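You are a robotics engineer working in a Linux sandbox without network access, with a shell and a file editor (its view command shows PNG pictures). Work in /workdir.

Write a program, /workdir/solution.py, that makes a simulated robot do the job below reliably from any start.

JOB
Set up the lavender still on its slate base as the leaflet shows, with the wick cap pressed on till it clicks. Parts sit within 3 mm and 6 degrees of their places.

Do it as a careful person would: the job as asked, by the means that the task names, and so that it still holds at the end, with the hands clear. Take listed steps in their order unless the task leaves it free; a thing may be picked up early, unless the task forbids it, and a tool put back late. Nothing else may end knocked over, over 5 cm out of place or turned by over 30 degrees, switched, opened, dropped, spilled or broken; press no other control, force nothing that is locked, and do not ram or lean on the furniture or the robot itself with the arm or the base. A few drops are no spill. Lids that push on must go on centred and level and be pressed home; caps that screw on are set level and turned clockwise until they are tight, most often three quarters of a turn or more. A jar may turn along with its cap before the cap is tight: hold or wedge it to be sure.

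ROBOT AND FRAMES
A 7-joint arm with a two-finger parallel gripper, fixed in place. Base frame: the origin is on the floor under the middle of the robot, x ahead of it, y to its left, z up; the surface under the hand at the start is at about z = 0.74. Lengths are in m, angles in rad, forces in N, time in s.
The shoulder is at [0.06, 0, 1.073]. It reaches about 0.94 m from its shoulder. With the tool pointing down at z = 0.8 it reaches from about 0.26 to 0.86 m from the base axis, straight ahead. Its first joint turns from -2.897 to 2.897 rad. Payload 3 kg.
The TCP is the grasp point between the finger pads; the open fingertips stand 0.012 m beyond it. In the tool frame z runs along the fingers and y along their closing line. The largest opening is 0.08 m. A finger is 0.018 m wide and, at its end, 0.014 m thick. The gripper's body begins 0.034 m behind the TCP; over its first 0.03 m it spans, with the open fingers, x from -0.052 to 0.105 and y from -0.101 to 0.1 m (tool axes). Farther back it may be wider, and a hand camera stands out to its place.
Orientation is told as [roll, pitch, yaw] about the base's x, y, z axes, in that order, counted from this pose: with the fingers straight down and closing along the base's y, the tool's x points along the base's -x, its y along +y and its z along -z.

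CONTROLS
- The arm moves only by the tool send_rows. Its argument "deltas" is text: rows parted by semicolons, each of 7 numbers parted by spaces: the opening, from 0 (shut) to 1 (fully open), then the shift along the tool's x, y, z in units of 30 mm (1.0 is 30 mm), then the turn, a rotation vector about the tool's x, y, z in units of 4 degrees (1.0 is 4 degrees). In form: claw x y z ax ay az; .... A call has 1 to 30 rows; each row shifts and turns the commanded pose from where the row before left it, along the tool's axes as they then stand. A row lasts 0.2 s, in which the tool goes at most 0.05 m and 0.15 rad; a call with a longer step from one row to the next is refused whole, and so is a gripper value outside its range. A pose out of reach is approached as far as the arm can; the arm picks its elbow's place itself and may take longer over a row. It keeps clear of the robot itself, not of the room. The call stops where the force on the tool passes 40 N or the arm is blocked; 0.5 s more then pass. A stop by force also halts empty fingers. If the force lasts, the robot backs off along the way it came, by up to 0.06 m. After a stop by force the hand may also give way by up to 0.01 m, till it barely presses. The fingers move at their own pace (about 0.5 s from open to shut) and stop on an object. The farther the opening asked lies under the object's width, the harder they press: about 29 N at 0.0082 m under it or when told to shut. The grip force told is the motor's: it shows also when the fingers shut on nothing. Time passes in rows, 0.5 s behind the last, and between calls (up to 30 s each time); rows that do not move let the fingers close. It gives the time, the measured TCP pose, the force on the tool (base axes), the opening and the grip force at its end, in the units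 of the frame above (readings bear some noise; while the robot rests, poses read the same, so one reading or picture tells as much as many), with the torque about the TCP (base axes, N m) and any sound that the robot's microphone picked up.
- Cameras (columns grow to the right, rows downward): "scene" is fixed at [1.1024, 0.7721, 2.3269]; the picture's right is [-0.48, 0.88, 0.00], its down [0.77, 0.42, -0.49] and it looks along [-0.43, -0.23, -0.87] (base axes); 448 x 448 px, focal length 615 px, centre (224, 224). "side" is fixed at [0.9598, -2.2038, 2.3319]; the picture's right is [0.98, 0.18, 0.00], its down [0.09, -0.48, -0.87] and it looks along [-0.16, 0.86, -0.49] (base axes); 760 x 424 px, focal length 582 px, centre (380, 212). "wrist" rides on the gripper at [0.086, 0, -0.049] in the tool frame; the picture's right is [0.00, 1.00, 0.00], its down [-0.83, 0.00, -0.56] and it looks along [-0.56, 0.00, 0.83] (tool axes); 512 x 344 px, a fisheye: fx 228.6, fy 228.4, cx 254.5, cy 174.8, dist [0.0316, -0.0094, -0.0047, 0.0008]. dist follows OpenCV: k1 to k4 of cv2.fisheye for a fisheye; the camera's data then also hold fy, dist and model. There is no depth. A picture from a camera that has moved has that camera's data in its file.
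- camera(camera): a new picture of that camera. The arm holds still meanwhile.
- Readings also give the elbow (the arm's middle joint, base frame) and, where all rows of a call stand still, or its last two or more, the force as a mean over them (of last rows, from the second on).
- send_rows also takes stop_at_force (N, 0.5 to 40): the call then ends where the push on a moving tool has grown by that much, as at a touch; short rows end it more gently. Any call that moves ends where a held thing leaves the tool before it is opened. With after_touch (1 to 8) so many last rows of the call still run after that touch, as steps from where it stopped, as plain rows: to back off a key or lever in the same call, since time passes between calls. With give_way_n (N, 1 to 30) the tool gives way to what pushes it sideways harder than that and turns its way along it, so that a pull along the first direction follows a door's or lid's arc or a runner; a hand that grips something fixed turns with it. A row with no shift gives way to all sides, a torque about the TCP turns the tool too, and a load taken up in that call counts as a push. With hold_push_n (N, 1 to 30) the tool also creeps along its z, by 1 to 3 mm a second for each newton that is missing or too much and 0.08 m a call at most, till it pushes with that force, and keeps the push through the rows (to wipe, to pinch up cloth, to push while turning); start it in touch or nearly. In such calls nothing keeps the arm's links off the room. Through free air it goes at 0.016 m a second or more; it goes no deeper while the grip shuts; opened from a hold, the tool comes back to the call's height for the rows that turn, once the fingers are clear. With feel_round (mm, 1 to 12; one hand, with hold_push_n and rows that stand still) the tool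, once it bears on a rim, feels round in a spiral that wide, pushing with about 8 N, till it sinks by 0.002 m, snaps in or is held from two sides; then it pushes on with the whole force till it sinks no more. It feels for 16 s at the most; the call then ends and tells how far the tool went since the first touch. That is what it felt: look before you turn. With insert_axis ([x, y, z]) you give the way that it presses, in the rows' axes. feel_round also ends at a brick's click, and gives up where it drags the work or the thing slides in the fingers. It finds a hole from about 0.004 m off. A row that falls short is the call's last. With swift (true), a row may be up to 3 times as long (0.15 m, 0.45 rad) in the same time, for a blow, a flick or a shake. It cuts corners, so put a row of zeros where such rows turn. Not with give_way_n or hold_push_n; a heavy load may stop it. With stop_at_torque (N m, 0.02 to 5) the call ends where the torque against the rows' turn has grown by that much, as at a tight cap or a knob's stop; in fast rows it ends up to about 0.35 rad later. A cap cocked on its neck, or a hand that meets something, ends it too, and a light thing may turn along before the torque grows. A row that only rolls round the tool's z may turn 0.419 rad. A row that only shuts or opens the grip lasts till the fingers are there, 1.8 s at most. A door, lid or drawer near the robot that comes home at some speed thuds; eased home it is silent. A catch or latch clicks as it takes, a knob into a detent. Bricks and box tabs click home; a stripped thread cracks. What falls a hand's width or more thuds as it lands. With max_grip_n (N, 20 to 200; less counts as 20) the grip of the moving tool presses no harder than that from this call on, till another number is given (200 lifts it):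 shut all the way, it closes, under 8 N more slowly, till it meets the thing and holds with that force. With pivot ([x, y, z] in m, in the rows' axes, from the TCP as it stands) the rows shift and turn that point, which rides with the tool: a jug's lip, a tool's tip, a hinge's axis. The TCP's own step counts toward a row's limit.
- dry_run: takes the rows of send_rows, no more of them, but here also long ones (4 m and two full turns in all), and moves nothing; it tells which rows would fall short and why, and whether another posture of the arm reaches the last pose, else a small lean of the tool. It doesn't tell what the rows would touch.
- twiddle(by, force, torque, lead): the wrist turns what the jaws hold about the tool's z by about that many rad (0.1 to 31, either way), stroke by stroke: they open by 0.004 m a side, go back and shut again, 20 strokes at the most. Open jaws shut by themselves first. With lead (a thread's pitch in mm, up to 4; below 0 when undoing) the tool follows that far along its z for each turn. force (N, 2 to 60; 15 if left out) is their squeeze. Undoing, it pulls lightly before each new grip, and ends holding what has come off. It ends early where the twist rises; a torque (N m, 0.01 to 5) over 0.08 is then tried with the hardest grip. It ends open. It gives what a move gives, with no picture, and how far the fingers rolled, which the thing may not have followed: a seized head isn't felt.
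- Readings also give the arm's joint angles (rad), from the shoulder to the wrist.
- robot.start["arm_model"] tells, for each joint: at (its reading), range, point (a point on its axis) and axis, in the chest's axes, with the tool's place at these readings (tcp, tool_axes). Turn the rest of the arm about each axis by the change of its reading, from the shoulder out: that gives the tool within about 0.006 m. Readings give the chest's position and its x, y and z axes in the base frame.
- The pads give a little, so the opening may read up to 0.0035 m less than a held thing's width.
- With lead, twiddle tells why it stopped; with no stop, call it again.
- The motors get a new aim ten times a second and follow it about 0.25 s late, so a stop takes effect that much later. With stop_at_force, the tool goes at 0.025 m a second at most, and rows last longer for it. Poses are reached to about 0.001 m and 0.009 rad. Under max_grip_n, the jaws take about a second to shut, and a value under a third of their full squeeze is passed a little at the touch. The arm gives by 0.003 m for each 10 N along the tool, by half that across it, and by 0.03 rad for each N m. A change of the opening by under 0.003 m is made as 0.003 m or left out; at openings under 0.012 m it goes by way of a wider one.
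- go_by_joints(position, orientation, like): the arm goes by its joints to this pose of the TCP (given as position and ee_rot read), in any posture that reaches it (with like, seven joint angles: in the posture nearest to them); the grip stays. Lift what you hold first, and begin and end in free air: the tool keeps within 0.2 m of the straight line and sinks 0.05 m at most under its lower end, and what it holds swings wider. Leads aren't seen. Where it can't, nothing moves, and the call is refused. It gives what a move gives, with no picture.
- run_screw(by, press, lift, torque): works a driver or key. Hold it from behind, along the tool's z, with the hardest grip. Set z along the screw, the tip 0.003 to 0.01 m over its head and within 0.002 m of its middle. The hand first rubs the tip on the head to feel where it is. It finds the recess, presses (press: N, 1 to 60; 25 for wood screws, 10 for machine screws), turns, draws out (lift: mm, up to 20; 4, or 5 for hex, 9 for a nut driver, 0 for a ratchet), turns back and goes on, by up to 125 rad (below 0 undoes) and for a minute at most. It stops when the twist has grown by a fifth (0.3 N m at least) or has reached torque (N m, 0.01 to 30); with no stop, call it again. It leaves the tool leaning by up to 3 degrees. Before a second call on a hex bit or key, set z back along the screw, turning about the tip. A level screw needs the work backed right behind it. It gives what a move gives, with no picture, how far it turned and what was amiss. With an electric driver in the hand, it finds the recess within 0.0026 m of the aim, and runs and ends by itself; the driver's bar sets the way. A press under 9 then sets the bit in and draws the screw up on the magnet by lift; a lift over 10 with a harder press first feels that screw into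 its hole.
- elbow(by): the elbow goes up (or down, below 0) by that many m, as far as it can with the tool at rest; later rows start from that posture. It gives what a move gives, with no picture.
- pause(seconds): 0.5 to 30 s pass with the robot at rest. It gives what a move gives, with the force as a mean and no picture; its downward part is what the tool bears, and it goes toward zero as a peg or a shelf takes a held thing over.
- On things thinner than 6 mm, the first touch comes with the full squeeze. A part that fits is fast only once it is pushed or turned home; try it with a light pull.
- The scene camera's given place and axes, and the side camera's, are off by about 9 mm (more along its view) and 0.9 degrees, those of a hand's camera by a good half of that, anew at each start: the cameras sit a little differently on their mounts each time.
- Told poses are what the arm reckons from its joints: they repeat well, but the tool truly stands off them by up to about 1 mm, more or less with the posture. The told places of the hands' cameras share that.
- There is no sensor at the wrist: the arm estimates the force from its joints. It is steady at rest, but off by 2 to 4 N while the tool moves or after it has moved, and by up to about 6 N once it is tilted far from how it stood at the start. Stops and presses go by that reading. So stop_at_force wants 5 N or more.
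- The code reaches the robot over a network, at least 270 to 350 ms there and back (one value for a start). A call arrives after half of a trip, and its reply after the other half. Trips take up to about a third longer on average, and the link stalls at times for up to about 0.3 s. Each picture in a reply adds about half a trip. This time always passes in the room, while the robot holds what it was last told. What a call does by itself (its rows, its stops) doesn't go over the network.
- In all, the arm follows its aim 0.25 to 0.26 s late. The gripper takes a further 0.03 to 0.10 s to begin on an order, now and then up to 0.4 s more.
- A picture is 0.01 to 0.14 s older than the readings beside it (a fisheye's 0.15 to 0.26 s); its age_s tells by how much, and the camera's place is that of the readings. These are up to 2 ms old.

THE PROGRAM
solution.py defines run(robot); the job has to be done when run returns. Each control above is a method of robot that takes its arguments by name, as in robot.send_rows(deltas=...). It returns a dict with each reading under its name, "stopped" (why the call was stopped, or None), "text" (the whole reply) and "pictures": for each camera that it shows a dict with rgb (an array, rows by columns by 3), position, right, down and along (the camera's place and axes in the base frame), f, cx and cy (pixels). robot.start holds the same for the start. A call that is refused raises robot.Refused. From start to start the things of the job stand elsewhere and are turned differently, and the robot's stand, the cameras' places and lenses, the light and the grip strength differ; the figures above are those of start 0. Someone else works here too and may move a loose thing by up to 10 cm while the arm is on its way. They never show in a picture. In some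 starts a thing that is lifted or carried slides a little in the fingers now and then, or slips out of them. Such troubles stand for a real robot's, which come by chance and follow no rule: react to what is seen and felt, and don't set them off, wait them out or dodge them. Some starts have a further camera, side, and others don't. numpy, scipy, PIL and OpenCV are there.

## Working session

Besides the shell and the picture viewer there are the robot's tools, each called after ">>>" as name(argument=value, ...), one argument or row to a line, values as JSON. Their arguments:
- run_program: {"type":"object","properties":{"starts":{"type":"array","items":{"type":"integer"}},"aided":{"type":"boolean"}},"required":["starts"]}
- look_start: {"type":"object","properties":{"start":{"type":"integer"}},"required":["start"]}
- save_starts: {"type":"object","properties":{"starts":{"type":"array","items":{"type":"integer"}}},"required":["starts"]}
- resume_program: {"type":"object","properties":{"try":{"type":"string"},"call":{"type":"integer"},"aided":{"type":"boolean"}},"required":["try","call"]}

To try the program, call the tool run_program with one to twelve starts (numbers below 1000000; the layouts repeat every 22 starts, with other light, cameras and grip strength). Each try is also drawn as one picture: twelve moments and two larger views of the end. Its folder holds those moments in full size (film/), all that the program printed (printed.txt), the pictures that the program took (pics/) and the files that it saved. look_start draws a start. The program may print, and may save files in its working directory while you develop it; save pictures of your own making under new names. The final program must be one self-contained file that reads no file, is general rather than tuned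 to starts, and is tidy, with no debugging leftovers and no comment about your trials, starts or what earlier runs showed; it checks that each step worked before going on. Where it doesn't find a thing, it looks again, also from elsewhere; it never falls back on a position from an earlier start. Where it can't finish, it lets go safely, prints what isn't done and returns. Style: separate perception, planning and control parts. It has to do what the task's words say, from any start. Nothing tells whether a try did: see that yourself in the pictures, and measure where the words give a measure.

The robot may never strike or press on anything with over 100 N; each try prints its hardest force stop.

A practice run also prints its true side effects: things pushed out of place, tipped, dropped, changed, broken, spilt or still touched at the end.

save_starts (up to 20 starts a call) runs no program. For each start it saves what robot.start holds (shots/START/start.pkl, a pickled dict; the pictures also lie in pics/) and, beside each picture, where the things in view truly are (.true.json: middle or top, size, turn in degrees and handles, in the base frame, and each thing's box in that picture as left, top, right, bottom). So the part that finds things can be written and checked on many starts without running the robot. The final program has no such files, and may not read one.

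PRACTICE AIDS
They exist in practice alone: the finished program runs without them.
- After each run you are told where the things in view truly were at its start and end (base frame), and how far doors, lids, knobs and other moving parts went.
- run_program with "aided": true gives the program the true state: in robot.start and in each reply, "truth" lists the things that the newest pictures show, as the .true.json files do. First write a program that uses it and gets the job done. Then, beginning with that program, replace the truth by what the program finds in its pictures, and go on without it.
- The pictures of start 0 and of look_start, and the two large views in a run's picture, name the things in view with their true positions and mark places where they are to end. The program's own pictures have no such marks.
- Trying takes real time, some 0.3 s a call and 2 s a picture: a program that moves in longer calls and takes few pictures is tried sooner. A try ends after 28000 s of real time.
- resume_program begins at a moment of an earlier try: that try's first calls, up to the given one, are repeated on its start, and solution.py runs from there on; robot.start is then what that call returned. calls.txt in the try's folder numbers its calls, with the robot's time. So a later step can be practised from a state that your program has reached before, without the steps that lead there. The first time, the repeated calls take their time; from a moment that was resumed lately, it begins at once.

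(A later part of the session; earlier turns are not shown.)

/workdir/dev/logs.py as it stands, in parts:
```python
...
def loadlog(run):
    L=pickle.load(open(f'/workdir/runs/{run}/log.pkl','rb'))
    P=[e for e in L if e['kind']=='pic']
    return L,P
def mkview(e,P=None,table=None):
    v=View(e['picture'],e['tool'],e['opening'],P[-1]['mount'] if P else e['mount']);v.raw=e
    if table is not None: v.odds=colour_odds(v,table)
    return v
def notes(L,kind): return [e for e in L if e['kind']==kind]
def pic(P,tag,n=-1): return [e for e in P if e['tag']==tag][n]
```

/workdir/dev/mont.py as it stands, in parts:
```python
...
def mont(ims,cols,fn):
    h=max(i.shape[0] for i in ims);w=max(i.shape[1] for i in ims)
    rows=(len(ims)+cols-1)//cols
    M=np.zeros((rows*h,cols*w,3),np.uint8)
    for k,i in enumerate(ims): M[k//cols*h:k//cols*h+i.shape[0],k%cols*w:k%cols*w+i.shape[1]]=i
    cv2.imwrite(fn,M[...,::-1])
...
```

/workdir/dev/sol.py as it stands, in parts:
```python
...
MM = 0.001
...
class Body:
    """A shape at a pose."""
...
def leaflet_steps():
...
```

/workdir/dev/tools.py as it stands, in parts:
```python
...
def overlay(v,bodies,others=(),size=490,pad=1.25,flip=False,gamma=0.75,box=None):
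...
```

```bash
cd /workdir/dev; cat tools.py logs.py slides.py mont.py g2.py; ls ../runs/010_start5 ../runs/010_start5/pics | head -40; du -sh ../runs; df -h /workdir
```

```text
import sys,pickle,time;sys.path.insert(0,'/workdir/dev')
from sol import *
from mont import mont,lab
np.set_printoptions(precision=2,suppress=True,linewidth=170)
def told(c):
    T=np.eye(4);T[:3,:3]=Rotation.from_matrix(np.array([c['right'],c['down'],c['along']]).T).as_matrix();T[:3,3]=c['position'];return T
def load(path,x=np.zeros(6)):
    S=pickle.load(open(path,'rb'))
    e=np.median([(told(c)@inverse(CAMERA_MOUNT))[:3,3]-c['tcp'] for c in S],0)
    mount=CAMERA_MOUNT@pose(x[:3],-x[3:])
    V=[View(c,shifted(told(c)@inverse(CAMERA_MOUNT),-e),c['width'],mount) for c in S]
    for v,c in zip(V,S): v.raw=c
    return V
def overlay(v,bodies,others=(),size=490,pad=1.25,flip=False,gamma=0.75,box=None):
    px=np.concatenate([v.project(b.cloud()) for b in bodies])
    c=(px.min(0)+px.max(0))/2;h=min((px.max(0)-px.min(0)).max()/2*pad+3,260)
    if box is not None: c,h=np.array(box[:2]),box[2]
    k=size/(2*h)
    M=np.array([[k,0,size/2-k*c[0]],[0,k,size/2-k*c[1]]])
    im=cv2.warpAffine(np.clip(v.rgb,0,255),M,(size,size),flags=cv2.INTER_CUBIC)
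    im=(255*(np.clip(im,0,255)/255)**gamma).astype(np.uint8)
    for b in bodies:
        o=Outline(v,b,[*others,*[q for q in bodies if q is not b]])
        for p,ou in zip(o.pixels@M[:,:2].T+M[:,2],o.outer):
            cv2.circle(im,tuple(np.rint(p*8).astype(int)),8,(0,255,0) if ou else (0,200,255),-1,cv2.LINE_AA,3)
    return im[::-1,::-1].copy() if flip else im
def fitprofile(shape,obs,iters=5,view_sd=0.5,corner_sd=1.0,reach=(4,3,2,2,1.5),verbose=True):
    """obs: list of (frame, [views], leeway6, others). Fits the corners of all lathes."""
    L=[s for s in shape.solids if isinstance(s,Lathe)];other=[s for s in shape.solids if not isinstance(s,Lathe)]
    C0=[l.corners.copy() for l in L];C=[c.copy() for c in C0];off=np.cumsum([0]+[len(c) for c in C]);nc=off[-1]
    obs=[list(o) for o in obs];shifts={}
    for it in range(iters):
        sh=Shape(*[Lathe(l.colour,c/MM,at=l.origin[:2]/MM) for l,c in zip(L,C)],*other,period=shape.period)
        rows=[];nv=sum(len(o[1]) for o in obs);N=2*nc+6*len(obs)+3*nv;iv=0
        for io,(fr,vs,lee,oth) in enumerate(obs):
            for v in vs:
                sft=shifts.setdefault(iv,np.zeros(3));b=Body(sh,shifted(fr,sft));o=Outline(v,b,oth)
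                if len(o.points):
                    m,cl=o.measure(b.frame,reach[min(it,len(reach)-1)]);R=np.einsum('pi,pik->pk',o.normals,pixel_rates(o,b))
                    J=np.zeros((len(m),N));best=np.full(len(m),0.0004)
                    for il,(l,c) in enumerate(zip(L,C)):
                        q=o.points-l.origin;rz=np.c_[np.hypot(q[:,0],q[:,1]),q[:,2]];er=unit(q*[1,1,0])@b.frame[:3,:3].T
                        Jr=(R[:,:3]*er).sum(1);Jz=R[:,:3]@b.frame[:3,2]
                        for k in range(len(c)):
                            k2=(k+1)%len(c);d=c[k2]-c[k];t=np.clip((rz-c[k])@d/(d@d+1e-12),0,1);dist=np.linalg.norm(rz-c[k]-t[:,None]*d,axis=1)
                            s=dist<best;best[s]=dist[s];J[s,:2*nc]=0
                            for kk,w in((k,1-t),(k2,t)):
                                J[s,2*(off[il]+kk)]+=(w*Jr)[s]*corner_sd*MM;J[s,2*(off[il]+kk)+1]+=(w*Jz)[s]*corner_sd*MM
                    J[:,2*nc+6*io:2*nc+6*io+6]=R*lee;J[:,2*nc+6*len(obs)+3*iv:][:,:3]=R[:,:3]*view_sd*MM
                    rows.append((J,m,cl*o.weights))
                iv+=1
        J,m,w0=map(np.concatenate,zip(*rows));x=np.zeros(N);prior=np.zeros(N)
        prior[:2*nc]=(np.concatenate(C)-np.concatenate(C0)).ravel()/MM/corner_sd;prior[-3*nv:]=np.concatenate([shifts[i] for i in range(nv)])/MM/view_sd
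        for _ in range(8):
            w=w0/(1+((m-J@x)/(0.35*reach[min(it,len(reach)-1)]))**2)**2/2
            H=(J.T*w)@J+np.eye(N);x=np.linalg.solve(H,(J.T*w)@m-prior)
        for il in range(len(C)):
            d=x[2*off[il]:2*off[il+1]].reshape(-1,2)*corner_sd*MM;d[C[il][:,0]==0]=0;C[il]=C[il]+d
        for io,o in enumerate(obs): o[0]=nudged(Body(sh,o[0]),x[2*nc+6*io:][:6]*o[2])
        for i in range(nv): shifts[i]=shifts[i]+x[2*nc+6*len(obs)+3*i:][:3]*view_sd*MM
    sd=np.sqrt(np.diag(np.linalg.inv(H)))[:2*nc].reshape(-1,2)*corner_sd
    if verbose:
        for il,c in enumerate(C): print('  ',L[il].colour,' '.join(f'({r/MM:.1f}{"?" if s[0]>0.6*corner_sd else ""},{z/MM:.1f}{"?" if s[1]>0.6*corner_sd else ""})' for (r,z),s in zip(c,sd[off[il]:])))
    return Shape(*[Lathe(l.colour,c/MM,at=l.origin[:2]/MM) for l,c in zip(L,C)],*other,period=shape.period),obs,shifts
def fitparams(make,p0,sd,obs,reaches=(6,4,3,2,2,1.5,1.5),verbose=True):
    """make(p)->Shape. obs: list of (frame, views, leeway, others)."""
    p0=np.array(p0,float);sd=np.ones(len(p0))*sd;p=p0.copy();obs=[list(o) for o in obs];n=len(p)
    for reach in reaches:
        sh=make(p);sp=[make(p+0.4*np.minimum(sd[k],1)*np.eye(n)[k]) for k in range(n)];rows=[];N=n+6*len(obs)
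        for io,(fr,vs,lee,oth) in enumerate(obs):
            b=Body(sh,fr)
            for v in vs:
                o=Outline(v,b,oth)
                if not len(o.points): continue
                m,cl=o.measure(fr,reach);J=np.zeros((len(m),N));J[:,n+6*io:n+6*io+6]=np.einsum('pi,pik->pk',o.normals,pixel_rates(o,b))*lee
                eye=apply(inverse(fr),v.eye)
                def disp(s):
                    P,A=s.edges(eye);d,i=cKDTree(np.c_[P,0.002*A]).query(np.c_[o.points,0.002*o.across])
                    return ((v.project(apply(fr,P[i]))-o.pixels)*o.normals).sum(1)
                for k in range(n): J[:,k]=np.clip(disp(sp[k]),-2,2)/(0.4*min(sd[k],1))*sd[k]
                rows.append((J,m,cl*o.weights))
        J,m,w0=map(np.concatenate,zip(*rows));x=np.zeros(N);prior=np.zeros(N);prior[:n]=(p-p0)/sd
        for _ in range(8):
            w=w0/(1+((m-J@x)/(0.4*reach))**2)**2/2;H=(J.T*w)@J+np.eye(N);x=np.linalg.solve(H,(J.T*w)@m-prior)
        p=p+x[:n]*sd
        for io,o in enumerate(obs): o[0]=nudged(Body(sh,o[0]),x[n+6*io:][:6]*o[2])
    if verbose: print('  p',p.round(2),'sd',(np.sqrt(np.diag(np.linalg.inv(H)))[:n]*sd).round(1))
    return make(p),obs,p
def searchyaw(sh,pos,vs,yaws,G,others=()):
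    return max((search(Body(sh,upright(pos,y)),vs,G,others) for y in yaws),key=lambda r:r[1])
def truths(V):
    T={}
    for v in V:
        for t in v.raw.get('truth') or []: T[(t['name'],tuple(np.round(t['centre'],2)))]=t
    return list(T.values())
def tbody(t,sh): return Body(sh,upright((*t['centre'][:2],t['foot_top_z'][0]),np.radians(t['yaw'])))
NAMES={'slate base':SLATE,'spirit burner':BURNER,'small beaker':BEAKER,'wick cap':CAP,'iron leg':LEG,'trivet ring':RING,'copper boiler':BOILER,'cooling bucket':BUCKET,'copper column':COLUMN,'lavender cartridge':CARTRIDGE,'onion head':HEAD}
def load7(k):
    V=load(f'/workdir/runs/007_start{k}/shots.pkl');m,sl=pickle.load(open('/workdir/dev/mounts007.pkl','rb'))[k]
    for v in V: v.camera=v.tool@m
    return V,Body(SLATE,sl)
import sol
SN={v:k for k,v in vars(sol).items() if isinstance(v,Shape)}
NAMES.update({'cooling coil':COIL,'swan neck pipe':PIPE_IN_STAND})
from tools import *
import glob
TN={'burner':'spirit burner','beaker':'small beaker','wick cap':'wick cap','flame ring':'trivet ring','drop ring':'trivet ring','boiler':'copper boiler','bucket':'cooling bucket','column':'copper column','coil':'cooling coil','cartridge':'lavender cartridge','head':'onion head','pipe':'swan neck pipe',**{f'leg {i}':'iron leg' for i in range(1,7)}}
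def loadlog(run):
    L=pickle.load(open(f'/workdir/runs/{run}/log.pkl','rb'))
    P=[e for e in L if e['kind']=='pic']
    return L,P
def mkview(e,P=None,table=None):
    v=View(e['picture'],e['tool'],e['opening'],P[-1]['mount'] if P else e['mount']);v.raw=e
    if table is not None: v.odds=colour_odds(v,table)
    return v
def notes(L,kind): return [e for e in L if e['kind']==kind]
def pic(P,tag,n=-1): return [e for e in P if e['tag']==tag][n]
from logs import *
S={s.name:s for s in leaflet_steps()}
for run in sys.argv[1:]:
    try: L,P=loadlog(run)
    except Exception: continue
    shut=None
    for i,e in enumerate(L):
        if e['kind']=='pic' and e['tag'].startswith('shut'): shut=e
        if e['kind']=='pic' and e['tag'].startswith('hover'):
            n=e['tag'][6:]
            def rel(p):
                c=[t for t in p['truth'] or [] if t['name']==TN[n]]
                if not c: return None
                t=min(c,key=lambda t:np.linalg.norm(t['centre']-p['tool'][:3,3]))
                if np.linalg.norm(t['centre']-p['tool'][:3,3])>0.08: return None
                return apply(inverse(p['tool']),t['centre'])*1000,t['tilt'],t['yaw']-np.degrees(yaw_of(p['tool']@DOWN))
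            a,b=rel(shut),rel(e)
            ld=[q for q in L[i:i+2] if q['kind']=='load']
            s=''
            if ld: q=ld[0];s=f"kept {q['kept_shown']:.2f} moved {q['moved_shown']:.2f} {sol._fmt(q['moved'])}"
            if a and b:
                d=b[0]-a[0]
                if np.linalg.norm(d)>2.3 or b[1]>1: print(run,n,d.round(1),'tilt',a[1],b[1],'yaw',round(wrapped(b[2]-a[2],360)),'gp',round(np.degrees(tilt_of(e['tool']@DOWN))),'w',round(shut['opening']*1e3,1),round(e['opening']*1e3,1),s)
            elif ld and q['moved_shown']>q['kept_shown']+0.1: print(run,n,'no truth',s)
        if e['kind']=='call' and 'left the tool' in e['reading']['text']:
            prev=[q for q in L[:i] if q['kind']=='call'][-1];print(run,'SLIP',shut['tag'],'from',prev['reading']['position'],'to',e['reading']['position'],'dt',round(e['reading']['clock']-prev['reading']['clock'],1),e['reading']['stopped'][:20],e['reading'].get('heard'))
            nx=[q for q in L[i:] if q['kind']=='pic'][0];n=shut['tag'][5:]
            print('     ',[(t['centre'],t['tilt']) for t in nx['truth'] if t['name']==TN[n] and np.linalg.norm(t['centre'][:2]-nx['tool'][:2,3])<0.15])
import sys,pickle,cv2,numpy as np
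def mont(ims,cols,fn):
    h=max(i.shape[0] for i in ims);w=max(i.shape[1] for i in ims)
    rows=(len(ims)+cols-1)//cols
    M=np.zeros((rows*h,cols*w,3),np.uint8)
    for k,i in enumerate(ims): M[k//cols*h:k//cols*h+i.shape[0],k%cols*w:k%cols*w+i.shape[1]]=i
    cv2.imwrite(fn,M[...,::-1])
def lab(im,t):
    im=np.ascontiguousarray(im).copy();cv2.putText(im,str(t),(5,18),0,0.55,(255,255,0),1,cv2.LINE_AA);return im
if __name__=='__main__':
    S=pickle.load(open(sys.argv[1],'rb'));a,b=int(sys.argv[2]),int(sys.argv[3])
    mont([lab(c['rgb'],f"{i} {c['tag']}") for i,c in list(enumerate(S))[a:b]],3,'view/m.png')
from g1 import *
for k in map(int,sys.argv[1:]):
    B=scene7(k);sl=B[0];arm=Arm(pickle.load(open(f'shots/{k}/start.pkl','rb')));S=leaflet_steps()
    p=[b for b in B if b.shape is PIPE_IN_STAND][0];O=[sl,B[1],Body(STAND,p.frame)]+[Body(s.shape,sl.frame@s.place) for s in S[:-1]]
    pl=Planner(arm,sl.frame[2,3],O);G=S[-1].grips
    T=[p.frame@g.tool for g in G];U=[sl.frame@S[-1].place@g.tool for g in G]
    a=arm.solve(T)[0];a2=arm.solve([raised(t,0.06) for t in T])[0];b=arm.solve(U)[0];ca=pl.stance_costs(T,0.03,0.06);cb=pl.stance_costs(U,0.03,0.06)
    f=np.isfinite
    print(k,'pipe',arm.polar(p.frame@DOWN)[[0,1,3]],'slate',arm.polar(sl.frame@DOWN)[[0,1,3]],'n',len(G),'takeIK',f(a).sum(),f(a+a2).sum(),'take',f(ca).sum(),'setIK',f(b).sum(),'set',f(cb).sum(),'bothIK',f(a+a2+b).sum(),'both',f(ca+cb).sum())
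    tot=ca+cb+[g.cost for g in G]
    for i in np.argsort(tot)[:2]: print('    ',G[i].tool[:3,3]*1000,'tilt',np.degrees(tilt_of(T[i]@DOWN)).round(),round(ca[i],2),round(cb[i],2),round(G[i].cost,2))
../runs/010_start5:
calls.txt
film
film.png
log.pkl
log.txt
pics
printed.txt
solution.py

../runs/010_start5/pics:
000_scene.json
000_scene.png
000_side.json
000_side.png
000_wrist.json
000_wrist.png
004_wrist.json
004_wrist.png
006_wrist.json
006_wrist.png
009_wrist.json
009_wrist.png
011_wrist.json
011_wrist.png
014_wrist.json
014_wrist.png
016_wrist.json
016_wrist.png
019_wrist.json
019_wrist.png
021_wrist.json
021_wrist.png
024_wrist.json
024_wrist.png
026_wrist.json
026_wrist.png
030_wrist.json
030_wrist.png
033_wrist.json
993M	../runs
Filesystem      Size  Used Avail Use% Mounted on
/dev/vda        252G  2.5G   79G   4% /
```

View /workdir/runs/010_start5/film.png

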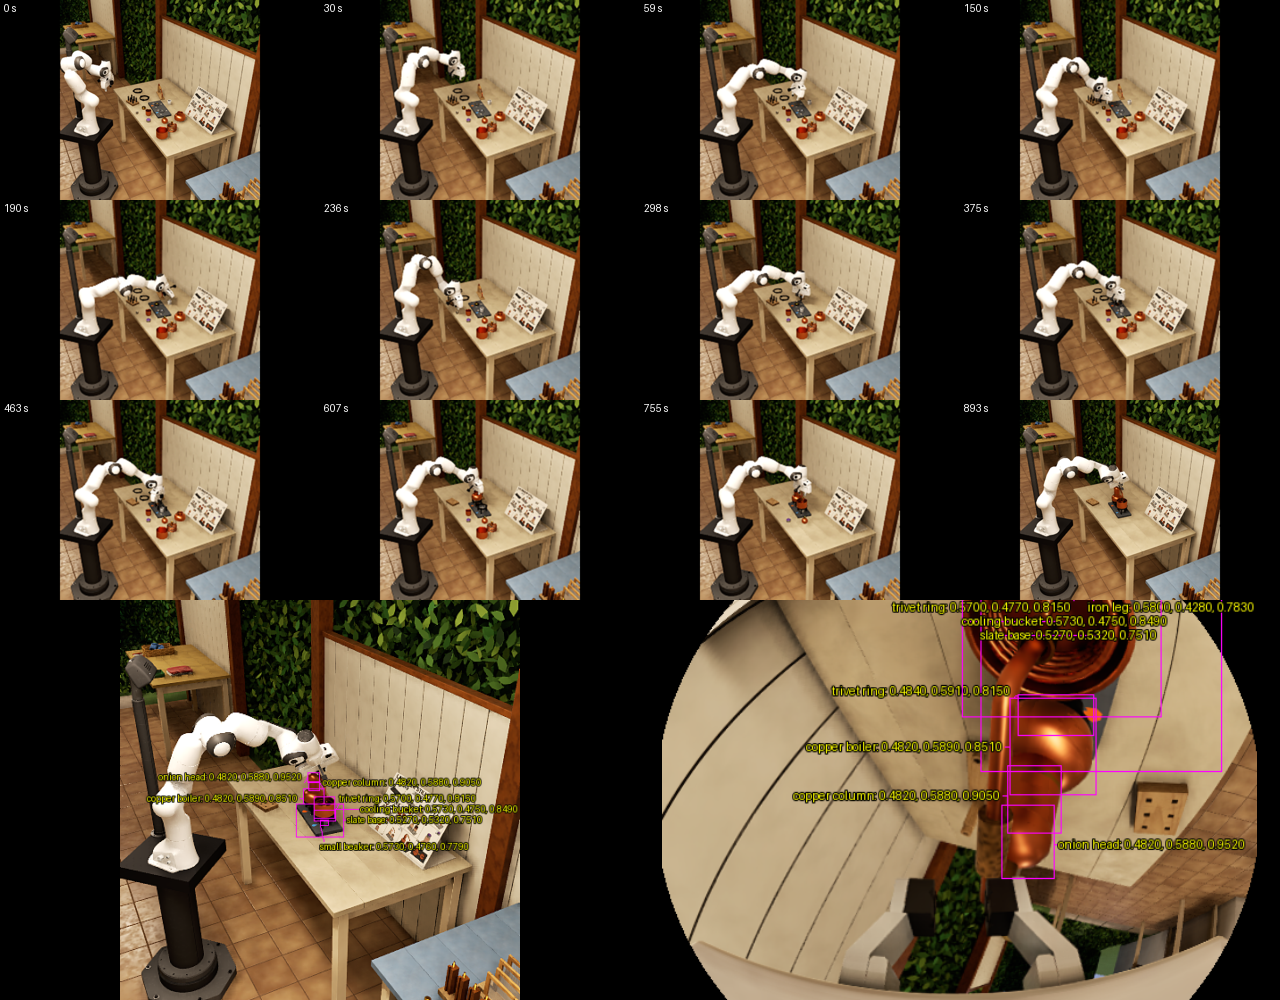

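```bash
cd /workdir; grep -v "^   " runs/010_start5/log.txt | cut -c1-220 | head -150
```

```text
cal spread=0.1151 mount=[85.6, -0.9, -54.6]/[-27.2, -26.7, 87.1] slate=[526.9, 532.4, 740.0]/[0.0, 0.0, -51.1]
scene SLATE[0.527, 0.532] LEAFLET[0.936, 0.402] STAND[0.445, 0.817] RACK[0.214, 0.578] RING[0.167, 0.841] RING[0.298, 0.705] BOILER[0.766, 0.427] HEAD[0.647, 0.327] BURNER[0.372, 0.5] PIPE[0.445, 0.817] BEAKER[0.592, 0.6
look step=burner frame=[371.1, 500.7, 740.0]/[0.0, 0.0, 0.0] was=[371.5, 500.0, 740.0]/[0.0, 0.0, 0.0] quality=0.8443
shut step=burner held=[0.1, 0.0, 19.9]/[0.3, -180.0, -0.1] grip=[0.0, 0.0, 20.0]/[0.0, 180.0, 0.0]
load held=[0.1, 0.0, 19.9]/[0.3, -180.0, -0.1] kept=[-0.2, 0.1, -0.1]/[-0.0, 0.0, 0.0] kept_shown=0.6758 moved=[-1.8, -0.0, 0.8]/[-0.0, -0.2, -0.0] moved_shown=0.6843
hover step=burner slate=[526.8, 532.6, 740.0]/[0.0, 0.0, -51.0] was=[526.9, 532.4, 740.0]/[0.0, 0.0, -51.1] shown=0.9949 held=[0.1, 0.0, 19.9]/[0.3, -180.0, -0.1] place=[-72.5, 0.0, 18.0]/[0.0, 0.0, 132.0]
entry step=burner free=True miss=[1.1, 0.0, 6.7]
sunk step=burner touched=True proud=2.982e-06
done step=burner off=[-0.1, -0.1, 0.0]/[-0.0, -0.0, -0.0] shown=0.773 slate=[527.1, 532.3, 740.0]/[0.0, 0.0, -51.0] place=[-72.5, 0.0, 18.0]/[0.0, 0.0, 132.0]
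look step=beaker frame=[591.7, 672.1, 740.0]/[0.0, 0.0, 0.0] was=[592.3, 673.9, 740.0]/[0.0, 0.0, 0.0] quality=0.8908
shut step=beaker held=[-14.8, -0.5, 32.0]/[0.2, 155.7, 0.7] grip=[0.0, 0.0, 35.0]/[-0.0, -156.0, -0.0]
load held=[-14.8, 0.0, 32.0]/[0.2, 155.7, 0.7] kept=[0.1, 0.1, -0.3]/[0.0, 0.2, 0.0] kept_shown=0.8924 moved=[0.2, 0.1, -0.2]/[0.0, -0.2, -0.0] moved_shown=0.8924
hover step=beaker slate=[526.5, 531.8, 740.0]/[0.0, 0.0, -51.1] was=[526.9, 532.4, 740.0]/[0.0, 0.0, -51.1] shown=0.9155 held=[-14.8, 0.0, 32.0]/[0.2, 155.7, 0.7] place=[72.5, 0.0, 18.0]/[-0.0, -0.0, -144.0]
entry step=beaker free=True miss=[0.6, 0.5, 6.8]
sunk step=beaker touched=True proud=-5.783e-05
done step=beaker off=[0.3, 0.2, 0.0]/[-0.0, 0.0, 0.0] shown=0.7603 slate=[526.8, 531.8, 740.0]/[0.0, 0.0, -51.1] place=[72.5, 0.0, 18.0]/[-0.0, -0.0, -144.0]
look step=wick cap frame=[341.4, 394.1, 740.0]/[0.0, 0.0, 0.0] was=[341.0, 394.1, 740.0]/[0.0, 0.0, 0.0] quality=0.6039
shut step=wick cap held=[-0.4, 0.4, 15.5]/[0.2, -180.0, -0.1] grip=[0.0, 0.0, 15.5]/[0.0, 180.0, 0.0]
load held=[-0.4, 0.0, 15.5]/[0.2, -180.0, -0.1] kept=[-0.0, 0.1, -0.1]/[0.0, -0.1, -0.0] kept_shown=0.661 moved=[2.1, 0.1, -2.0]/[0.0, -6.0, 0.0] moved_shown=0.6131
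hover step=wick cap slate=[527.2, 532.6, 740.0]/[0.0, 0.0, -51.0] was=[526.9, 532.4, 740.0]/[0.0, 0.0, -51.1] shown=0.9561 held=[-0.4, 0.0, 15.5]/[0.2, -180.0, -0.1] place=[-72.5, 0.0, 40.0]/[0.0, 0.0, 96.0]
entry step=wick cap free=True miss=[0.2, 0.3, 10.1]
sunk step=wick cap touched=True proud=0.001029
pressed step=wick cap proud=0.0008294 text=mean force: [-1.18, -0.75, 9.94]
pressed step=wick cap proud=0.0006294 text=mean force: [-2.57, -2.03, 16.35]
pressed step=wick cap proud=-0.0004706 text=mean force: [-4.3, -5.54, 22.27] | heard: snap
done step=wick cap off=[-0.1, 1.0, 0.0]/[-0.0, 0.0, 0.0] shown=0.7132 slate=[527.3, 532.3, 740.0]/[0.0, 0.0, -51.0] place=[-72.5, 0.0, 40.0]/[0.0, 0.0, 96.0]
look step=leg 1 frame=[167.9, 579.8, 749.0]/[0.0, 0.0, 0.0] was=[167.9, 579.6, 749.0]/[0.0, 0.0, 0.0] quality=0.8875
shut step=leg 1 held=[-0.2, 0.4, 57.1]/[-0.0, 179.9, 0.2] grip=[0.0, 0.0, 57.0]/[0.0, 180.0, 0.0]
load held=[-0.2, 0.0, 57.1]/[-0.0, 179.9, 0.2] kept=[-0.0, 0.2, -0.3]/[0.0, -0.1, -0.0] kept_shown=0.8296 moved=[-2.9, 0.1, 1.1]/[-0.1, 2.9, 0.0] moved_shown=0.8104
hover step=leg 1 slate=[527.2, 532.3, 740.0]/[0.0, 0.0, -51.0] was=[526.9, 532.4, 740.0]/[0.0, 0.0, -51.1] shown=0.992 held=[-0.2, 0.0, 57.1]/[-0.0, 179.9, 0.2] place=[-72.5, 48.0, 7.0]/[0.0, 0.0, 132.0]
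entry step=leg 1 free=True miss=[0.3, 0.5, 14.2]
sunk step=leg 1 touched=True proud=4.316e-05
done step=leg 1 off=[-0.6, 0.3, -0.0]/[0.0, 0.0, 0.0] shown=0.9074 slate=[527.1, 532.0, 740.0]/[0.0, 0.0, -51.0] place=[-72.5, 48.0, 7.0]/[0.0, 0.0, 132.0]
look step=leg 2 frame=[190.5, 617.6, 749.0]/[0.0, 0.0, 0.0] was=[190.6, 616.9, 749.0]/[0.0, 0.0, 0.0] quality=0.9146
shut step=leg 2 held=[-0.0, 0.2, 56.9]/[0.3, 180.0, -0.2] grip=[0.0, 0.0, 57.0]/[0.0, 180.0, 0.0]
load held=[-0.0, 0.0, 56.9]/[0.3, 180.0, -0.2] kept=[-0.1, 0.1, -0.2]/[-0.0, -0.0, 0.0] kept_shown=0.8156 moved=[2.2, 0.1, 0.3]/[0.0, -3.2, 0.0] moved_shown=0.6655
hover step=leg 2 slate=[527.1, 532.5, 740.0]/[0.0, 0.0, -51.0] was=[526.9, 532.4, 740.0]/[0.0, 0.0, -51.1] shown=0.9423 held=[-0.0, 0.0, 56.9]/[0.3, 180.0, -0.2] place=[-114.1, -24.0, 7.0]/[0.0, 0.0, 120.0]
entry step=leg 2 free=True miss=[-0.4, 0.4, 13.7]
sunk step=leg 2 touched=True proud=3.353e-06
done step=leg 2 off=[0.1, 0.0, -0.0]/[0.0, -0.0, 0.0] shown=0.8475 slate=[527.2, 532.3, 740.0]/[0.0, 0.0, -51.0] place=[-114.1, -24.0, 7.0]/[0.0, 0.0, 120.0]
look step=leg 3 frame=[202.1, 559.3, 749.0]/[0.0, 0.0, 0.0] was=[202.1, 559.0, 749.0]/[0.0, 0.0, 0.0] quality=0.8938
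shut step=leg 3 held=[-0.6, -0.9, 56.4]/[-0.3, 179.7, 0.2] grip=[0.0, 0.0, 57.0]/[0.0, 180.0, 0.0]
load held=[-0.6, 0.0, 56.4]/[-0.3, 179.7, 0.2] kept=[-0.1, -0.0, -0.3]/[0.0, -0.2, -0.0] kept_shown=0.7976 moved=[-9.9, -0.0, 5.1]/[-0.0, 8.9, 0.0] moved_shown=0.579
hover step=leg 3 slate=[526.9, 532.1, 740.0]/[0.0, 0.0, -51.0] was=[526.9, 532.4, 740.0]/[0.0, 0.0, -51.1] shown=0.9855 held=[-0.6, 0.0, 56.4]/[-0.3, 179.7, 0.2] place=[-30.9, -24.0, 7.0]/[0.0, 0.0, 132.0]
entry step=leg 3 free=True miss=[-0.1, 0.3, 13.7]
sunk step=leg 3 touched=True proud=0.0001537
done step=leg 3 off=[-0.1, 0.2, -0.0]/[0.0, 0.0, -0.0] shown=0.8306 slate=[527.0, 532.2, 740.0]/[0.0, 0.0, -51.0] place=[-30.9, -24.0, 7.0]/[0.0, 0.0, 132.0]
look step=leg 4 frame=[236.9, 538.9, 749.0]/[0.0, 0.0, 0.0] was=[236.6, 538.4, 749.0]/[0.0, 0.0, 0.0] quality=0.8583
shut step=leg 4 held=[-0.3, -0.2, 56.8]/[0.3, -179.7, 0.2] grip=[0.0, 0.0, 57.0]/[0.0, 180.0, 0.0]
load held=[-0.3, 0.0, 56.8]/[0.3, -179.7, 0.2] kept=[-0.2, 0.1, -0.2]/[-0.0, 0.0, -0.0] kept_shown=0.8077 moved=[3.9, 0.2, 1.9]/[0.0, -6.1, 0.0] moved_shown=0.7433
hover step=leg 4 slate=[526.9, 532.0, 740.0]/[0.0, 0.0, -51.0] was=[526.9, 532.4, 740.0]/[0.0, 0.0, -51.1] shown=0.9816 held=[-0.3, 0.0, 56.8]/[0.3, -179.7, 0.2] place=[72.5, 48.0, 7.0]/[0.0, 0.0, 96.0]
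entry step=leg 4 free=True miss=[-0.2, 0.5, 14.2]
sunk step=leg 4 touched=True proud=-0.0001182
done step=leg 4 off=[-0.5, -0.0, -0.0]/[0.0, 0.0, 0.0] shown=0.9465 slate=[526.7, 532.0, 740.0]/[0.0, 0.0, -51.1] place=[72.5, 48.0, 7.0]/[0.0, 0.0, 96.0]
look step=leg 5 frame=[225.4, 596.6, 749.0]/[0.0, 0.0, 0.0] was=[224.9, 596.2, 749.0]/[0.0, 0.0, 0.0] quality=0.8599
shut step=leg 5 held=[-0.6, -0.4, 56.3]/[0.5, 179.7, 0.1] grip=[0.0, 0.0, 57.0]/[0.0, 180.0, 0.0]
load held=[-0.6, 0.0, 56.3]/[0.5, 179.7, 0.1] kept=[-0.2, -0.0, -0.3]/[0.0, 0.0, 0.0] kept_shown=0.7208 moved=[0.9, 0.0, -1.2]/[0.1, -5.8, 0.0] moved_shown=0.607
hover step=leg 5 slate=[526.7, 532.1, 740.0]/[0.0, 0.0, -51.1] was=[526.9, 532.4, 740.0]/[0.0, 0.0, -51.1] shown=0.953 held=[-0.6, 0.0, 56.3]/[0.5, 179.7, 0.1] place=[30.9, -24.0, 7.0]/[0.0, 0.0, 36.0]
entry step=leg 5 free=True miss=[0.1, -0.6, 13.1]
sunk step=leg 5 touched=True proud=9.684e-05
done step=leg 5 off=[0.6, 0.2, 0.0]/[0.0, 0.0, -0.0] shown=0.8562 slate=[526.3, 532.0, 740.0]/[0.0, 0.0, -51.1] place=[30.9, -24.0, 7.0]/[0.0, 0.0, 36.0]
look step=leg 6 frame=[259.1, 576.2, 749.0]/[0.0, 0.0, 0.0] was=[259.1, 575.6, 749.0]/[0.0, 0.0, 0.0] quality=0.9337
shut step=leg 6 held=[-0.2, 0.0, 56.7]/[-0.4, -179.9, 0.3] grip=[0.0, 0.0, 57.0]/[0.0, 180.0, 0.0]
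load held=[-0.2, 0.0, 56.7]/[-0.4, -179.9, 0.3] kept=[-0.0, 0.1, -0.3]/[-0.0, -0.2, 0.0] kept_shown=0.5646 moved=[-9.1, 0.1, 3.8]/[-0.0, 9.0, 0.0] moved_shown=0.5382
hover step=leg 6 slate=[526.8, 532.0, 740.0]/[0.0, 0.0, -51.0] was=[526.9, 532.4, 740.0]/[0.0, 0.0, -51.1] shown=0.8334 held=[-0.2, 0.0, 56.7]/[-0.4, -179.9, 0.3] place=[114.1, -24.0, 7.0]/[0.0, 0.0, 120.0]
entry step=leg 6 free=True miss=[0.2, -0.1, 12.5]
sunk step=leg 6 touched=True proud=7.502e-06
done step=leg 6 off=[0.0, 0.7, -0.0]/[0.0, 0.0, 0.0] shown=0.8464 slate=[526.8, 532.0, 740.0]/[0.0, 0.0, -51.0] place=[114.1, -24.0, 7.0]/[0.0, 0.0, 120.0]
look step=flame ring frame=[298.2, 704.7, 740.0]/[0.0, 0.0, 67.6] was=[298.0, 704.6, 740.0]/[0.0, 0.0, 67.9] quality=0.8636
shut step=flame ring held=[-0.5, -46.8, 15.8]/[90.4, 155.5, 0.2] grip=[40.9, 23.6, 15.5]/[90.0, 155.9, 0.0]
load held=[-0.5, -47.2, 15.8]/[90.4, 155.5, 0.2] kept=[0.0, 0.0, -0.4]/[0.1, 0.1, 0.0] kept_shown=0.8277 moved=[-0.0, 0.0, -0.4]/[-0.0, -0.1, 0.1] moved_shown=0.8277
hover step=flame ring slate=[526.9, 532.2, 740.0]/[0.0, 0.0, -51.1] was=[526.9, 532.4, 740.0]/[0.0, 0.0, -51.1] shown=0.9923 held=[-0.5, -47.2, 15.8]/[90.4, 155.5, 0.2] place=[-72.5, 0.0, 68.0]/[-0.0, -0.0, -120.0]
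entry step=flame ring free=True miss=[-0.1, -0.5, 14.0]
sunk step=flame ring touched=True proud=0.0001204
done step=flame ring off=[0.2, -0.2, 0.1]/[0.1, 0.1, -0.0] shown=0.8618 slate=[527.0, 532.4, 740.0]/[0.0, 0.0, -51.1] place=[-72.5, 0.0, 68.0]/[-0.0, -0.0, -120.0]
look step=drop ring frame=[166.8, 840.9, 740.0]/[0.0, 0.0, 114.2] was=[166.7, 841.0, 740.0]/[0.0, 0.0, 114.8] quality=0.8375
shut step=drop ring held=[-2.1, -46.9, 16.4]/[58.7, 162.2, 4.5] grip=[30.3, 36.2, 16.8]/[-59.0, -162.0, -4.1]
load held=[-2.1, -47.2, 16.4]/[58.7, 162.2, 4.5] kept=[-0.1, -0.0, -0.4]/[-0.0, -0.0, -0.0] kept_shown=0.7753 moved=[0.0, 0.0, -0.6]/[-0.0, 0.1, -0.1] moved_shown=0.7925
hover step=drop ring slate=[526.7, 532.0, 740.0]/[0.0, 0.0, -51.1] was=[526.9, 532.4, 740.0]/[0.0, 0.0, -51.1] shown=0.8701 held=[-2.1, -47.2, 16.4]/[58.7, 162.2, 4.5] place=[72.5, 0.0, 68.0]/[-0.0, -0.0, -120.0]
entry step=drop ring free=True miss=[0.3, -0.3, 13.3]
sunk step=drop ring touched=True proud=-9.049e-05
done step=drop ring off=[-0.6, 0.4, 0.1]/[0.0, 0.1, 0.1] shown=0.8044 slate=[526.8, 532.2, 740.0]/[0.0, 0.0, -51.1] place=[72.5, 0.0, 68.0]/[-0.0, -0.0, -120.0]
look step=boiler frame=[767.3, 427.3, 740.0]/[0.0, 0.0, 0.0] was=[766.1, 427.0, 740.0]/[0.0, 0.0, 0.0] quality=0.705
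shut step=boiler held=[10.1, 0.5, 74.4]/[-0.3, -172.0, 0.0] grip=[0.0, 0.0, 74.8]/[0.0, 172.0, 0.0]
load held=[10.1, 0.0, 74.4]/[-0.3, -172.0, 0.0] kept=[0.2, 0.1, -0.5]/[-0.0, 0.1, -0.0] kept_shown=0.6624 moved=[0.8, 0.0, -0.9]/[-0.0, -0.1, 0.0] moved_shown=0.6445
hover step=boiler slate=[526.8, 532.4, 740.0]/[0.0, 0.0, -51.0] was=[526.9, 532.4, 740.0]/[0.0, 0.0, -51.1] shown=0.9221 held=[10.1, 0.0, 74.4]/[-0.3, -172.0, 0.0] place=[-72.5, 0.0, 74.0]/[0.0, 0.0, 108.0]
entry step=boiler free=True miss=[0.3, -0.4, 10.7]
sunk step=boiler touched=True proud=-0.0002352
done step=boiler off=[0.1, 0.8, 0.1]/[-0.0, -0.0, -0.0] shown=0.7283 slate=[526.9, 532.4, 740.0]/[0.0, 0.0, -51.0] place=[-72.5, 0.0, 74.0]/[0.0, 0.0, 108.0]
look step=bucket frame=[689.4, 111.6, 740.0]/[0.0, 0.0, 0.0] was=[689.3, 111.2, 740.0]/[0.0, 0.0, 0.0] quality=0.5912
shut step=bucket held=[0.4, 48.3, 61.9]/[-127.4, 127.1, 0.6] grip=[48.9, 0.0, 62.0]/[127.3, -127.3, -0.0]
load held=[0.4, 48.9, 61.9]/[-127.4, 127.1, 0.6] kept=[0.4, -0.1, -0.2]/[0.0, -0.0, -0.0] kept_shown=0.8352 moved=[0.2, -0.0, -0.3]/[0.1, 0.2, -0.0] moved_shown=0.8352
hover step=bucket slate=[526.4, 531.8, 740.0]/[0.0, 0.0, -51.0] was=[526.9, 532.4, 740.0]/[0.0, 0.0, -51.1] shown=0.7065 held=[0.4, 48.9, 61.9]/[-127.4, 127.1, 0.6] place=[72.5, 0.0, 74.0]/[0.0, 0.0, 0.0]
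entry step=bucket free=True miss=[-0.3, 0.2, 10.0]
sunk step=bucket touched=True proud=9.244e-05
done step=bucket off=[0.2, 0.0, 0.1]/[-0.0, -0.0, -0.1] shown=0.825 slate=[526.4, 532.1, 740.0]/[0.0, 0.0, -51.0] place=[72.5, 0.0, 74.0]/[0.0, 0.0, 0.0]
look step=column frame=[456.9, 404.8, 740.0]/[0.0, 0.0, 0.0] was=[456.9, 404.1, 740.0]/[0.0, 0.0, 0.0] quality=0.6954
shut step=column held=[-0.4, 0.1, 41.6]/[0.2, 179.7, 0.1] grip=[0.0, 0.0, 42.0]/[0.0, 180.0, 0.0]
load held=[-0.4, 0.0, 41.6]/[0.2, 179.7, 0.1] kept=[-0.1, 0.1, -0.3]/[0.0, 0.4, 0.0] kept_shown=0.5669 moved=[1.1, 0.2, -1.0]/[0.0, -0.4, -0.0] moved_shown=0.7091
hover step=column slate=[526.7, 532.5, 740.0]/[0.0, 0.0, -51.0] was=[526.9, 532.4, 740.0]/[0.0, 0.0, -51.1] shown=0.9782 held=[-0.4, 0.0, 41.6]/[0.2, 179.7, 0.1] place=[-72.5, 0.0, 139.0]/[0.0, 0.0, 108.0]
entry step=column free=True miss=[0.8, -0.1, 12.3]
sunk step=column touched=True proud=-0.0005656
done step=column off=[0.1, 0.3, 0.1]/[0.0, 0.0, -0.0] shown=0.8193 slate=[526.7, 532.4, 740.0]/[0.0, 0.0, -51.0] place=[-72.5, 0.0, 139.0]/[0.0, 0.0, 108.0]
look step=coil frame=[742.6, 236.1, 740.0]/[0.0, 0.0, 49.5] was=[741.8, 236.2, 740.0]/[0.0, 0.0, 74.0] quality=0.6267
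look step=coil frame=[744.2, 236.2, 740.0]/[0.0, 0.0, 55.1] was=[742.6, 236.1, 740.0]/[0.0, 0.0, 49.5] quality=0.6099
shut step=coil held=[0.6, 0.4, 76.3]/[155.6, -90.3, -0.0] grip=[0.0, 0.0, 77.0]/[155.9, -90.0, 0.0]
load held=[0.6, 0.0, 76.3]/[155.6, -90.3, -0.0] kept=[-0.2, -0.0, 0.6]/[-0.1, 0.1, -0.0] kept_shown=0.5696 moved=[-1.9, 0.2, -0.8]/[0.2, 2.7, -0.0] moved_shown=0.6085
hover step=coil slate=[526.6, 532.0, 740.0]/[0.0, 0.0, -51.0] was=[526.9, 532.4, 740.0]/[0.0, 0.0, -51.1] shown=0.981 held=[0.6, 0.0, 76.3]/[155.6, -90.3, -0.0] place=[72.5, 0.0, 86.0]/[0.0, 0.0, 0.0]
entry step=coil free=True miss=[-0.6, 0.1, 60.9]
sunk step=coil touched=True proud=7.525e-06
done step=coil off=[0.0, -0.7, -0.0]/[0.0, 0.0, -0.3] shown=0.5667 slate=[526.6, 531.9, 740.0]/[0.0, 0.0, -51.0] place=[72.5, 0.0, 86.0]/[0.0, 0.0, 0.0]
look step=cartridge frame=[497.5, 296.3, 740.0]/[0.0, 0.0, 0.0] was=[497.5, 296.6, 740.0]/[0.0, 0.0, 0.0] quality=0.7125
shut step=cartridge held=[-18.8, -0.5, 22.4]/[0.7, 140.2, -0.2] grip=[0.0, 0.0, 29.6]/[-0.0, -140.0, -0.0]
load held=[-18.8, 0.0, 22.4]/[0.7, 140.2, -0.2] kept=[-0.2, -0.0, 0.1]/[0.0, 0.0, -0.0] kept_shown=0.6235 moved=[5.1, 0.0, -1.1]/[0.0, -2.9, 0.0] moved_shown=0.5762
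hover step=cartridge slate=[527.5, 533.1, 740.0]/[0.0, 0.0, -51.1] was=[526.9, 532.4, 740.0]/[0.0, 0.0, -51.1] shown=0.94 held=[-18.8, 0.0, 22.4]/[0.7, 140.2, -0.2] place=[-72.5, 0.0, 153.0]/[0.0, 0.0, 0.0]
entry step=cartridge free=True miss=[-0.1, 0.9, 40.9]
sunk step=cartridge touched=False proud=-0.000291
done step=cartridge off=[-1.2, 0.4, -0.0]/[-0.0, 0.0, -0.0] shown=0.4994 slate=[527.2, 532.9, 740.0]/[0.0, 0.0, -51.0] place=[-72.5, 0.0, 153.0]/[0.0, 0.0, 0.0]
look step=head frame=[647.4, 327.3, 740.0]/[0.0, 0.0, 0.0] was=[647.1, 326.6, 740.0]/[0.0, 0.0, 0.0] quality=0.8595
shut step=head held=[-0.3, -0.3, 60.2]/[0.1, 179.9, 0.5] grip=[0.0, 0.0, 60.0]/[0.0, 180.0, 0.0]
load held=[-0.3, 0.0, 60.2]/[0.1, 179.9, 0.5] kept=[0.5, 0.0, 0.1]/[-0.0, -0.3, -0.0] kept_shown=0.7527 moved=[-8.2, 0.0, 0.6]/[-0.0, 12.0, 0.0] moved_shown=0.7233
hover step=head slate=[527.1, 532.5, 740.0]/[0.0, 0.0, -51.0] was=[526.9, 532.4, 740.0]/[0.0, 0.0, -51.1] shown=0.9895 held=[-0.3, 0.0, 60.2]/[0.1, 179.9, 0.5] place=[-72.5, 0.0, 182.0]/[0.0, 0.0, 144.0]
entry step=head free=True miss=[0.5, -0.6, 11.8]
sunk step=head touched=True proud=-0.0002425
done step=head off=[0.5, 0.1, -0.0]/[-0.0, 0.0, -0.0] shown=0.7691 slate=[527.2, 532.6, 740.0]/[0.0, 0.0, -51.0] place=[-72.5, 0.0, 182.0]/[0.0, 0.0, 144.0]
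look step=pipe frame=[445.2, 817.8, 752.0]/[0.0, 0.0, -56.5] was=[445.4, 817.0, 752.0]/[0.0, 0.0, -56.5] quality=0.7176
shut step=pipe held=[0.8, 31.5, 70.3]/[152.8, -5.0, -32.6] grip=[30.5, 0.0, 70.9]/[-152.8, 5.1, 32.5]
load held=[0.8, 31.4, 70.3]/[152.8, -5.0, -32.6] kept=[0.3, -0.2, -0.0]/[-0.1, -0.0, -0.0] kept_shown=0.8761 moved=[-0.1, -0.1, 0.9]/[0.0, 0.2, -0.1] moved_shown=0.7559
hover step=pipe slate=[527.3, 532.8, 740.0]/[0.0, 0.0, -51.1] was=[526.9, 532.4, 740.0]/[0.0, 0.0, -51.1] shown=0.9582 held=[0.8, 31.4, 70.3]/[152.8, -5.0, -32.6] place=[0.0, 0.0, 158.0]/[0.0, 0.0, 0.0]
entry step=pipe free=True miss=[0.4, -0.0, 15.9]
sunk step=pipe touched=True proud=-0.0003143
done step=pipe off=[0.1, 0.2, -0.0]/[-0.0, 0.0, -0.0] shown=0.4108 slate=[527.2, 532.6, 740.0]/[0.0, 0.0, -51.1] place=[0.0, 0.0, 158.0]/[0.0, 0.0, 0.0]
```

```bash
cd /workdir/dev; python3 slides.py 008_start0 008_start1 010_start3 010_start4 010_start5 010_start6 010_start10 010_start11 010_start12; for k in 2 7 8 9 13; do echo == $k; cat ../runs/010_start$k/printed.txt | head; tail -3 ../runs/010_start$k/calls.txt | cut -c1-200; done
```

```text
010_start6 SLIP shut burner from [0.2342, 0.4518, 0.8219] to [0.2651, 0.4753, 0.8512] dt 1.8 stopped in row 4: th None
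      [([0.224, 0.452, 0.76], 90)]
010_start10 SLIP shut leg 5 from [0.1892, 0.5424, 0.867] to [0.4728, 0.5428, 0.8488] dt 3.5 stopped in row 11: t None
      [([0.447, 0.544, 0.747], 90), ([0.59, 0.569, 0.783], 0)]
010_start11 SLIP shut flame ring from [0.1154, 0.7296, 0.7558] to [0.1156, 0.7297, 0.8155] dt 3.6 stopped in row 9: th None
      []
010_start11 flame ring [-0.1 -0.2  4.6] tilt 0 1 yaw 2 gp 1 w 7.0 6.7 kept 0.33 moved 0.66 [0.2, 0.1, 3.8]/[0.3, 0.1, 0.0]
010_start11 SLIP shut boiler from [0.553, 0.2934, 0.8132] to [0.5533, 0.2928, 0.844] dt 2.7 stopped in row 5: th None
      []
== 2
== 7
29 69.4 s camera
30 74.8 s send_rows
31 81.0 s camera
== 8
Not done: no clear route
1 1.0 s send_rows
== 9
== 13
19 35.5 s camera
20 39.0 s send_rows
21 39.4 s cameratail: cannot open '../runs/010_start2/calls.txt' for reading: No such file or directory
tail: cannot open '../runs/010_start9/calls.txt' for reading: No such file or directory
```

```bash
cd /workdir/dev; for k in 3 6 10 11; do echo == $k; cat ../runs/010_start$k/printed.txt; grep -n -B6 -A3 "left the tool" ../runs/010_start$k/log.txt | cut -c1-250; done
```

```text
== 3
boiler: the fingers missed the boiler
== 6
burner: the arm didn't get to where it was sent
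burner: no way to take the burner
burner: no way to take the burner
Not done: the burner isn't in its place
43-   c40 t145.4 n1 {'stop_at_force': 8} p[0.2335, 0.4511, 0.7692] F[1.3, 2.6, 0.8] w0.054 g0.2 
44-   c41 t146.9 n1 {'stop_at_force': 8} p[0.2339, 0.4514, 0.7624] F[1.2, 3.5, -0.8] w0.054 g0.1 
45-   c42 t149.1 n4  p[0.2339, 0.4514, 0.7623] F[1.3, 3.6, -0.9] w0.0389 g42.0 mean force: [1.25, 3.52, -0.88]
46-   pic 17 shut burner
47-shut step=burner held=[0.2, 0.1, 20.3]/[0.1, 179.8, 0.2] grip=[0.0, 0.0, 20.0]/[0.0, 180.0, 0.0]
48-   c44 t153.1 n9  p[0.2342, 0.4518, 0.8219] F[-1.2, 0.9, -2.1] w0.0389 g42.3 mean force: [-1.09, 0.76, -1.88]
49:   c45 t154.9 n14  p[0.2651, 0.4753, 0.8512] F[0.2, 2.2, 1.6] w0.0 g32.1 stopped in row 4: the held thing left the tool; the commanded pose is now the measured one
50-trouble step=burner what=the arm didn't get to where it was sent
51-   pic 18 trouble
52-   c47 t158.6 n9  p[0.2653, 0.4747, 0.9115] F[0.1, 1.2, 0.2] w0.0 g32.6 mean force: [0.31, 1.0, 0.18]
== 10
leg 5: the arm didn't get to where it was sent
leg 6: no way to take the leg 6
leg 6: no way to take the leg 6
leg 6: no way to take the leg 6
Not done: the leg 6 isn't in its place
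231-   c176 t413.4 n1 {'stop_at_force': 8} p[0.1879, 0.543, 0.8151] F[0.0, -0.6, -0.8] w0.0283 g0.1 stops so far: 1, the hardest at 40 N
232-   c177 t414.9 n1 {'stop_at_force': 8} p[0.189, 0.5426, 0.8071] F[-0.7, 1.3, 0.3] w0.0283 g0.0 stops so far: 1, the hardest at 40 N
233-   c178 t417.0 n4  p[0.1889, 0.5425, 0.8069] F[-0.5, 0.5, 0.6] w0.0132 g29.0 mean force: [-0.53, 0.46, 0.74] | stops so far: 1, the hardest at 40 N
234-   pic 45 shut leg 5
235-shut step=leg 5 held=[0.2, 0.8, 57.0]/[-0.5, -179.9, 0.4] grip=[0.0, 0.0, 57.0]/[0.0, 180.0, 0.0]
236-   c180 t420.6 n9  p[0.1892, 0.5424, 0.867] F[-1.4, -1.0, 0.4] w0.0132 g29.2 mean force: [-1.17, -0.8, 0.3] | stops so far: 1, the hardest at 40 N
237:   c181 t424.1 n17  p[0.4728, 0.5428, 0.8488] F[-1.0, 0.7, 0.3] w0.0 g20.6 stops so far: 1, the hardest at 40 N | stopped in row 11: the held thing left the tool; the commanded pose is now the measured one
238-trouble step=leg 5 what=the arm didn't get to where it was sent
239-   pic 46 trouble
240-   c183 t427.8 n9  p[0.4726, 0.5431, 0.9085] F[0.1, 0.0, -0.9] w0.0 g21.1 mean force: [-0.3, -0.15, -0.45] | stops so far: 1, the hardest at 40 N
== 11
flame ring: the flame ring slipped out
boiler: the boiler slipped out
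283-   c214 t500.4 n1 {'stop_at_force': 8} p[0.1157, 0.7296, 0.7779] F[-0.1, -0.1, 1.6] w0.0212 g0.1 
284-   c215 t502.2 n1 {'stop_at_force': 8} p[0.1155, 0.7294, 0.7642] F[-2.3, -0.3, -0.8] w0.0212 g0.1 
285-   c216 t503.5 n1 {'stop_at_force': 8} p[0.1151, 0.7298, 0.7556] F[-0.6, -1.0, 1.1] w0.0212 g0.1 
286-   c217 t507.7 n4  p[0.1154, 0.7296, 0.7558] F[-0.4, -1.1, 1.3] w0.007 g37.0 mean force: [-0.54, -0.84, 1.02]
287-   pic 53 shut flame ring
288-shut step=flame ring held=[-0.3, 47.0, 15.4]/[-155.5, 89.6, -0.4] grip=[40.9, 23.6, 15.5]/[155.9, -90.0, 0.0]
289:   c219 t511.3 n9  p[0.1156, 0.7297, 0.8155] F[-0.7, 1.3, 0.6] w0.0 g27.4 mean force: [-0.89, 1.27, -0.53] | stopped in row 9: the held thing left the tool; the commanded pose is now the measured one
290-   c220 t516.4 n20  p[0.4576, 0.5231, 0.8652] F[-2.1, 1.3, 0.9] w0.0 g27.5 mean force: [-1.92, 1.1, 0.91]
291-   pic 54 hover flame ring
292-trouble step=flame ring what=the flame ring slipped out
--
380-   c291 t688.2 n1 {'stop_at_force': 8} p[0.5533, 0.2929, 0.8358] F[0.1, 0.8, 1.5] w0.0699 g0.0 
381-   c292 t689.8 n1 {'stop_at_force': 8} p[0.553, 0.2933, 0.8221] F[-0.7, -0.4, -0.5] w0.0699 g0.0 
382-   c293 t691.1 n1 {'stop_at_force': 8} p[0.5528, 0.2936, 0.8129] F[-2.2, 0.2, 1.6] w0.0699 g0.0 
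383-   c294 t693.4 n4  p[0.553, 0.2934, 0.8132] F[-2.7, 0.1, 1.9] w0.0554 g37.5 mean force: [-2.17, 0.36, 1.74]
384-   pic 76 shut boiler
385-shut step=boiler held=[-0.1, -0.1, 72.9]/[-0.3, 179.8, -0.3] grip=[0.0, 0.0, 73.5]/[0.0, 180.0, 0.0]
386:   c296 t696.1 n9  p[0.5533, 0.2928, 0.844] F[-1.2, -0.7, -0.3] w0.0 g28.8 stopped in row 5: the held thing left the tool; the commanded pose is now the measured one
387-   c297 t700.6 n17  p[0.4334, 0.5649, 0.9246] F[-0.5, -1.2, -0.8] w0.0 g28.8 mean force: [-0.4, -1.09, -0.38]
388-   pic 77 hover boiler
389-trouble step=boiler what=the boiler slipped out
```

```bash
cd /workdir/dev; cat > h1.py <<'EOF'
from logs import *
RUNS=['008_start0','008_start1','010_start3','010_start5','010_start10','010_start11']
S={s.name:s for s in leaflet_steps()}
def obs_for(names):
    obs=[]
    for run in RUNS:
        L,P=loadlog(run)
        for n in names:
            try:
                lk=[e for e in notes(L,'look') if e['step']==n][-1];a=mkview(pic(P,'look '+n),P);b=mkview(pic(P,'shut '+n),P)
            except Exception as e: continue
            a.raw=b.raw=None
            obs.append((lk['frame'],[a,b],np.array([MM,MM,0,0,0,0.03*bool(S[n].shape.period)]),[]))
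    return obs
if __name__=='__main__':
    ims=[]
    for n in sys.argv[1:]:
        obs=obs_for([n]);sh=S[n].shape
        for o in obs[1:3]:
            for v in o[1]: ims.append(overlay(v,[Body(sh,o[0])],size=330,flip=True))
    mont(ims,4,'../view/m.png')
EOF
python3 h1.py "wick cap" "leg 2" cartridge burner
```

```text
(no output)
```

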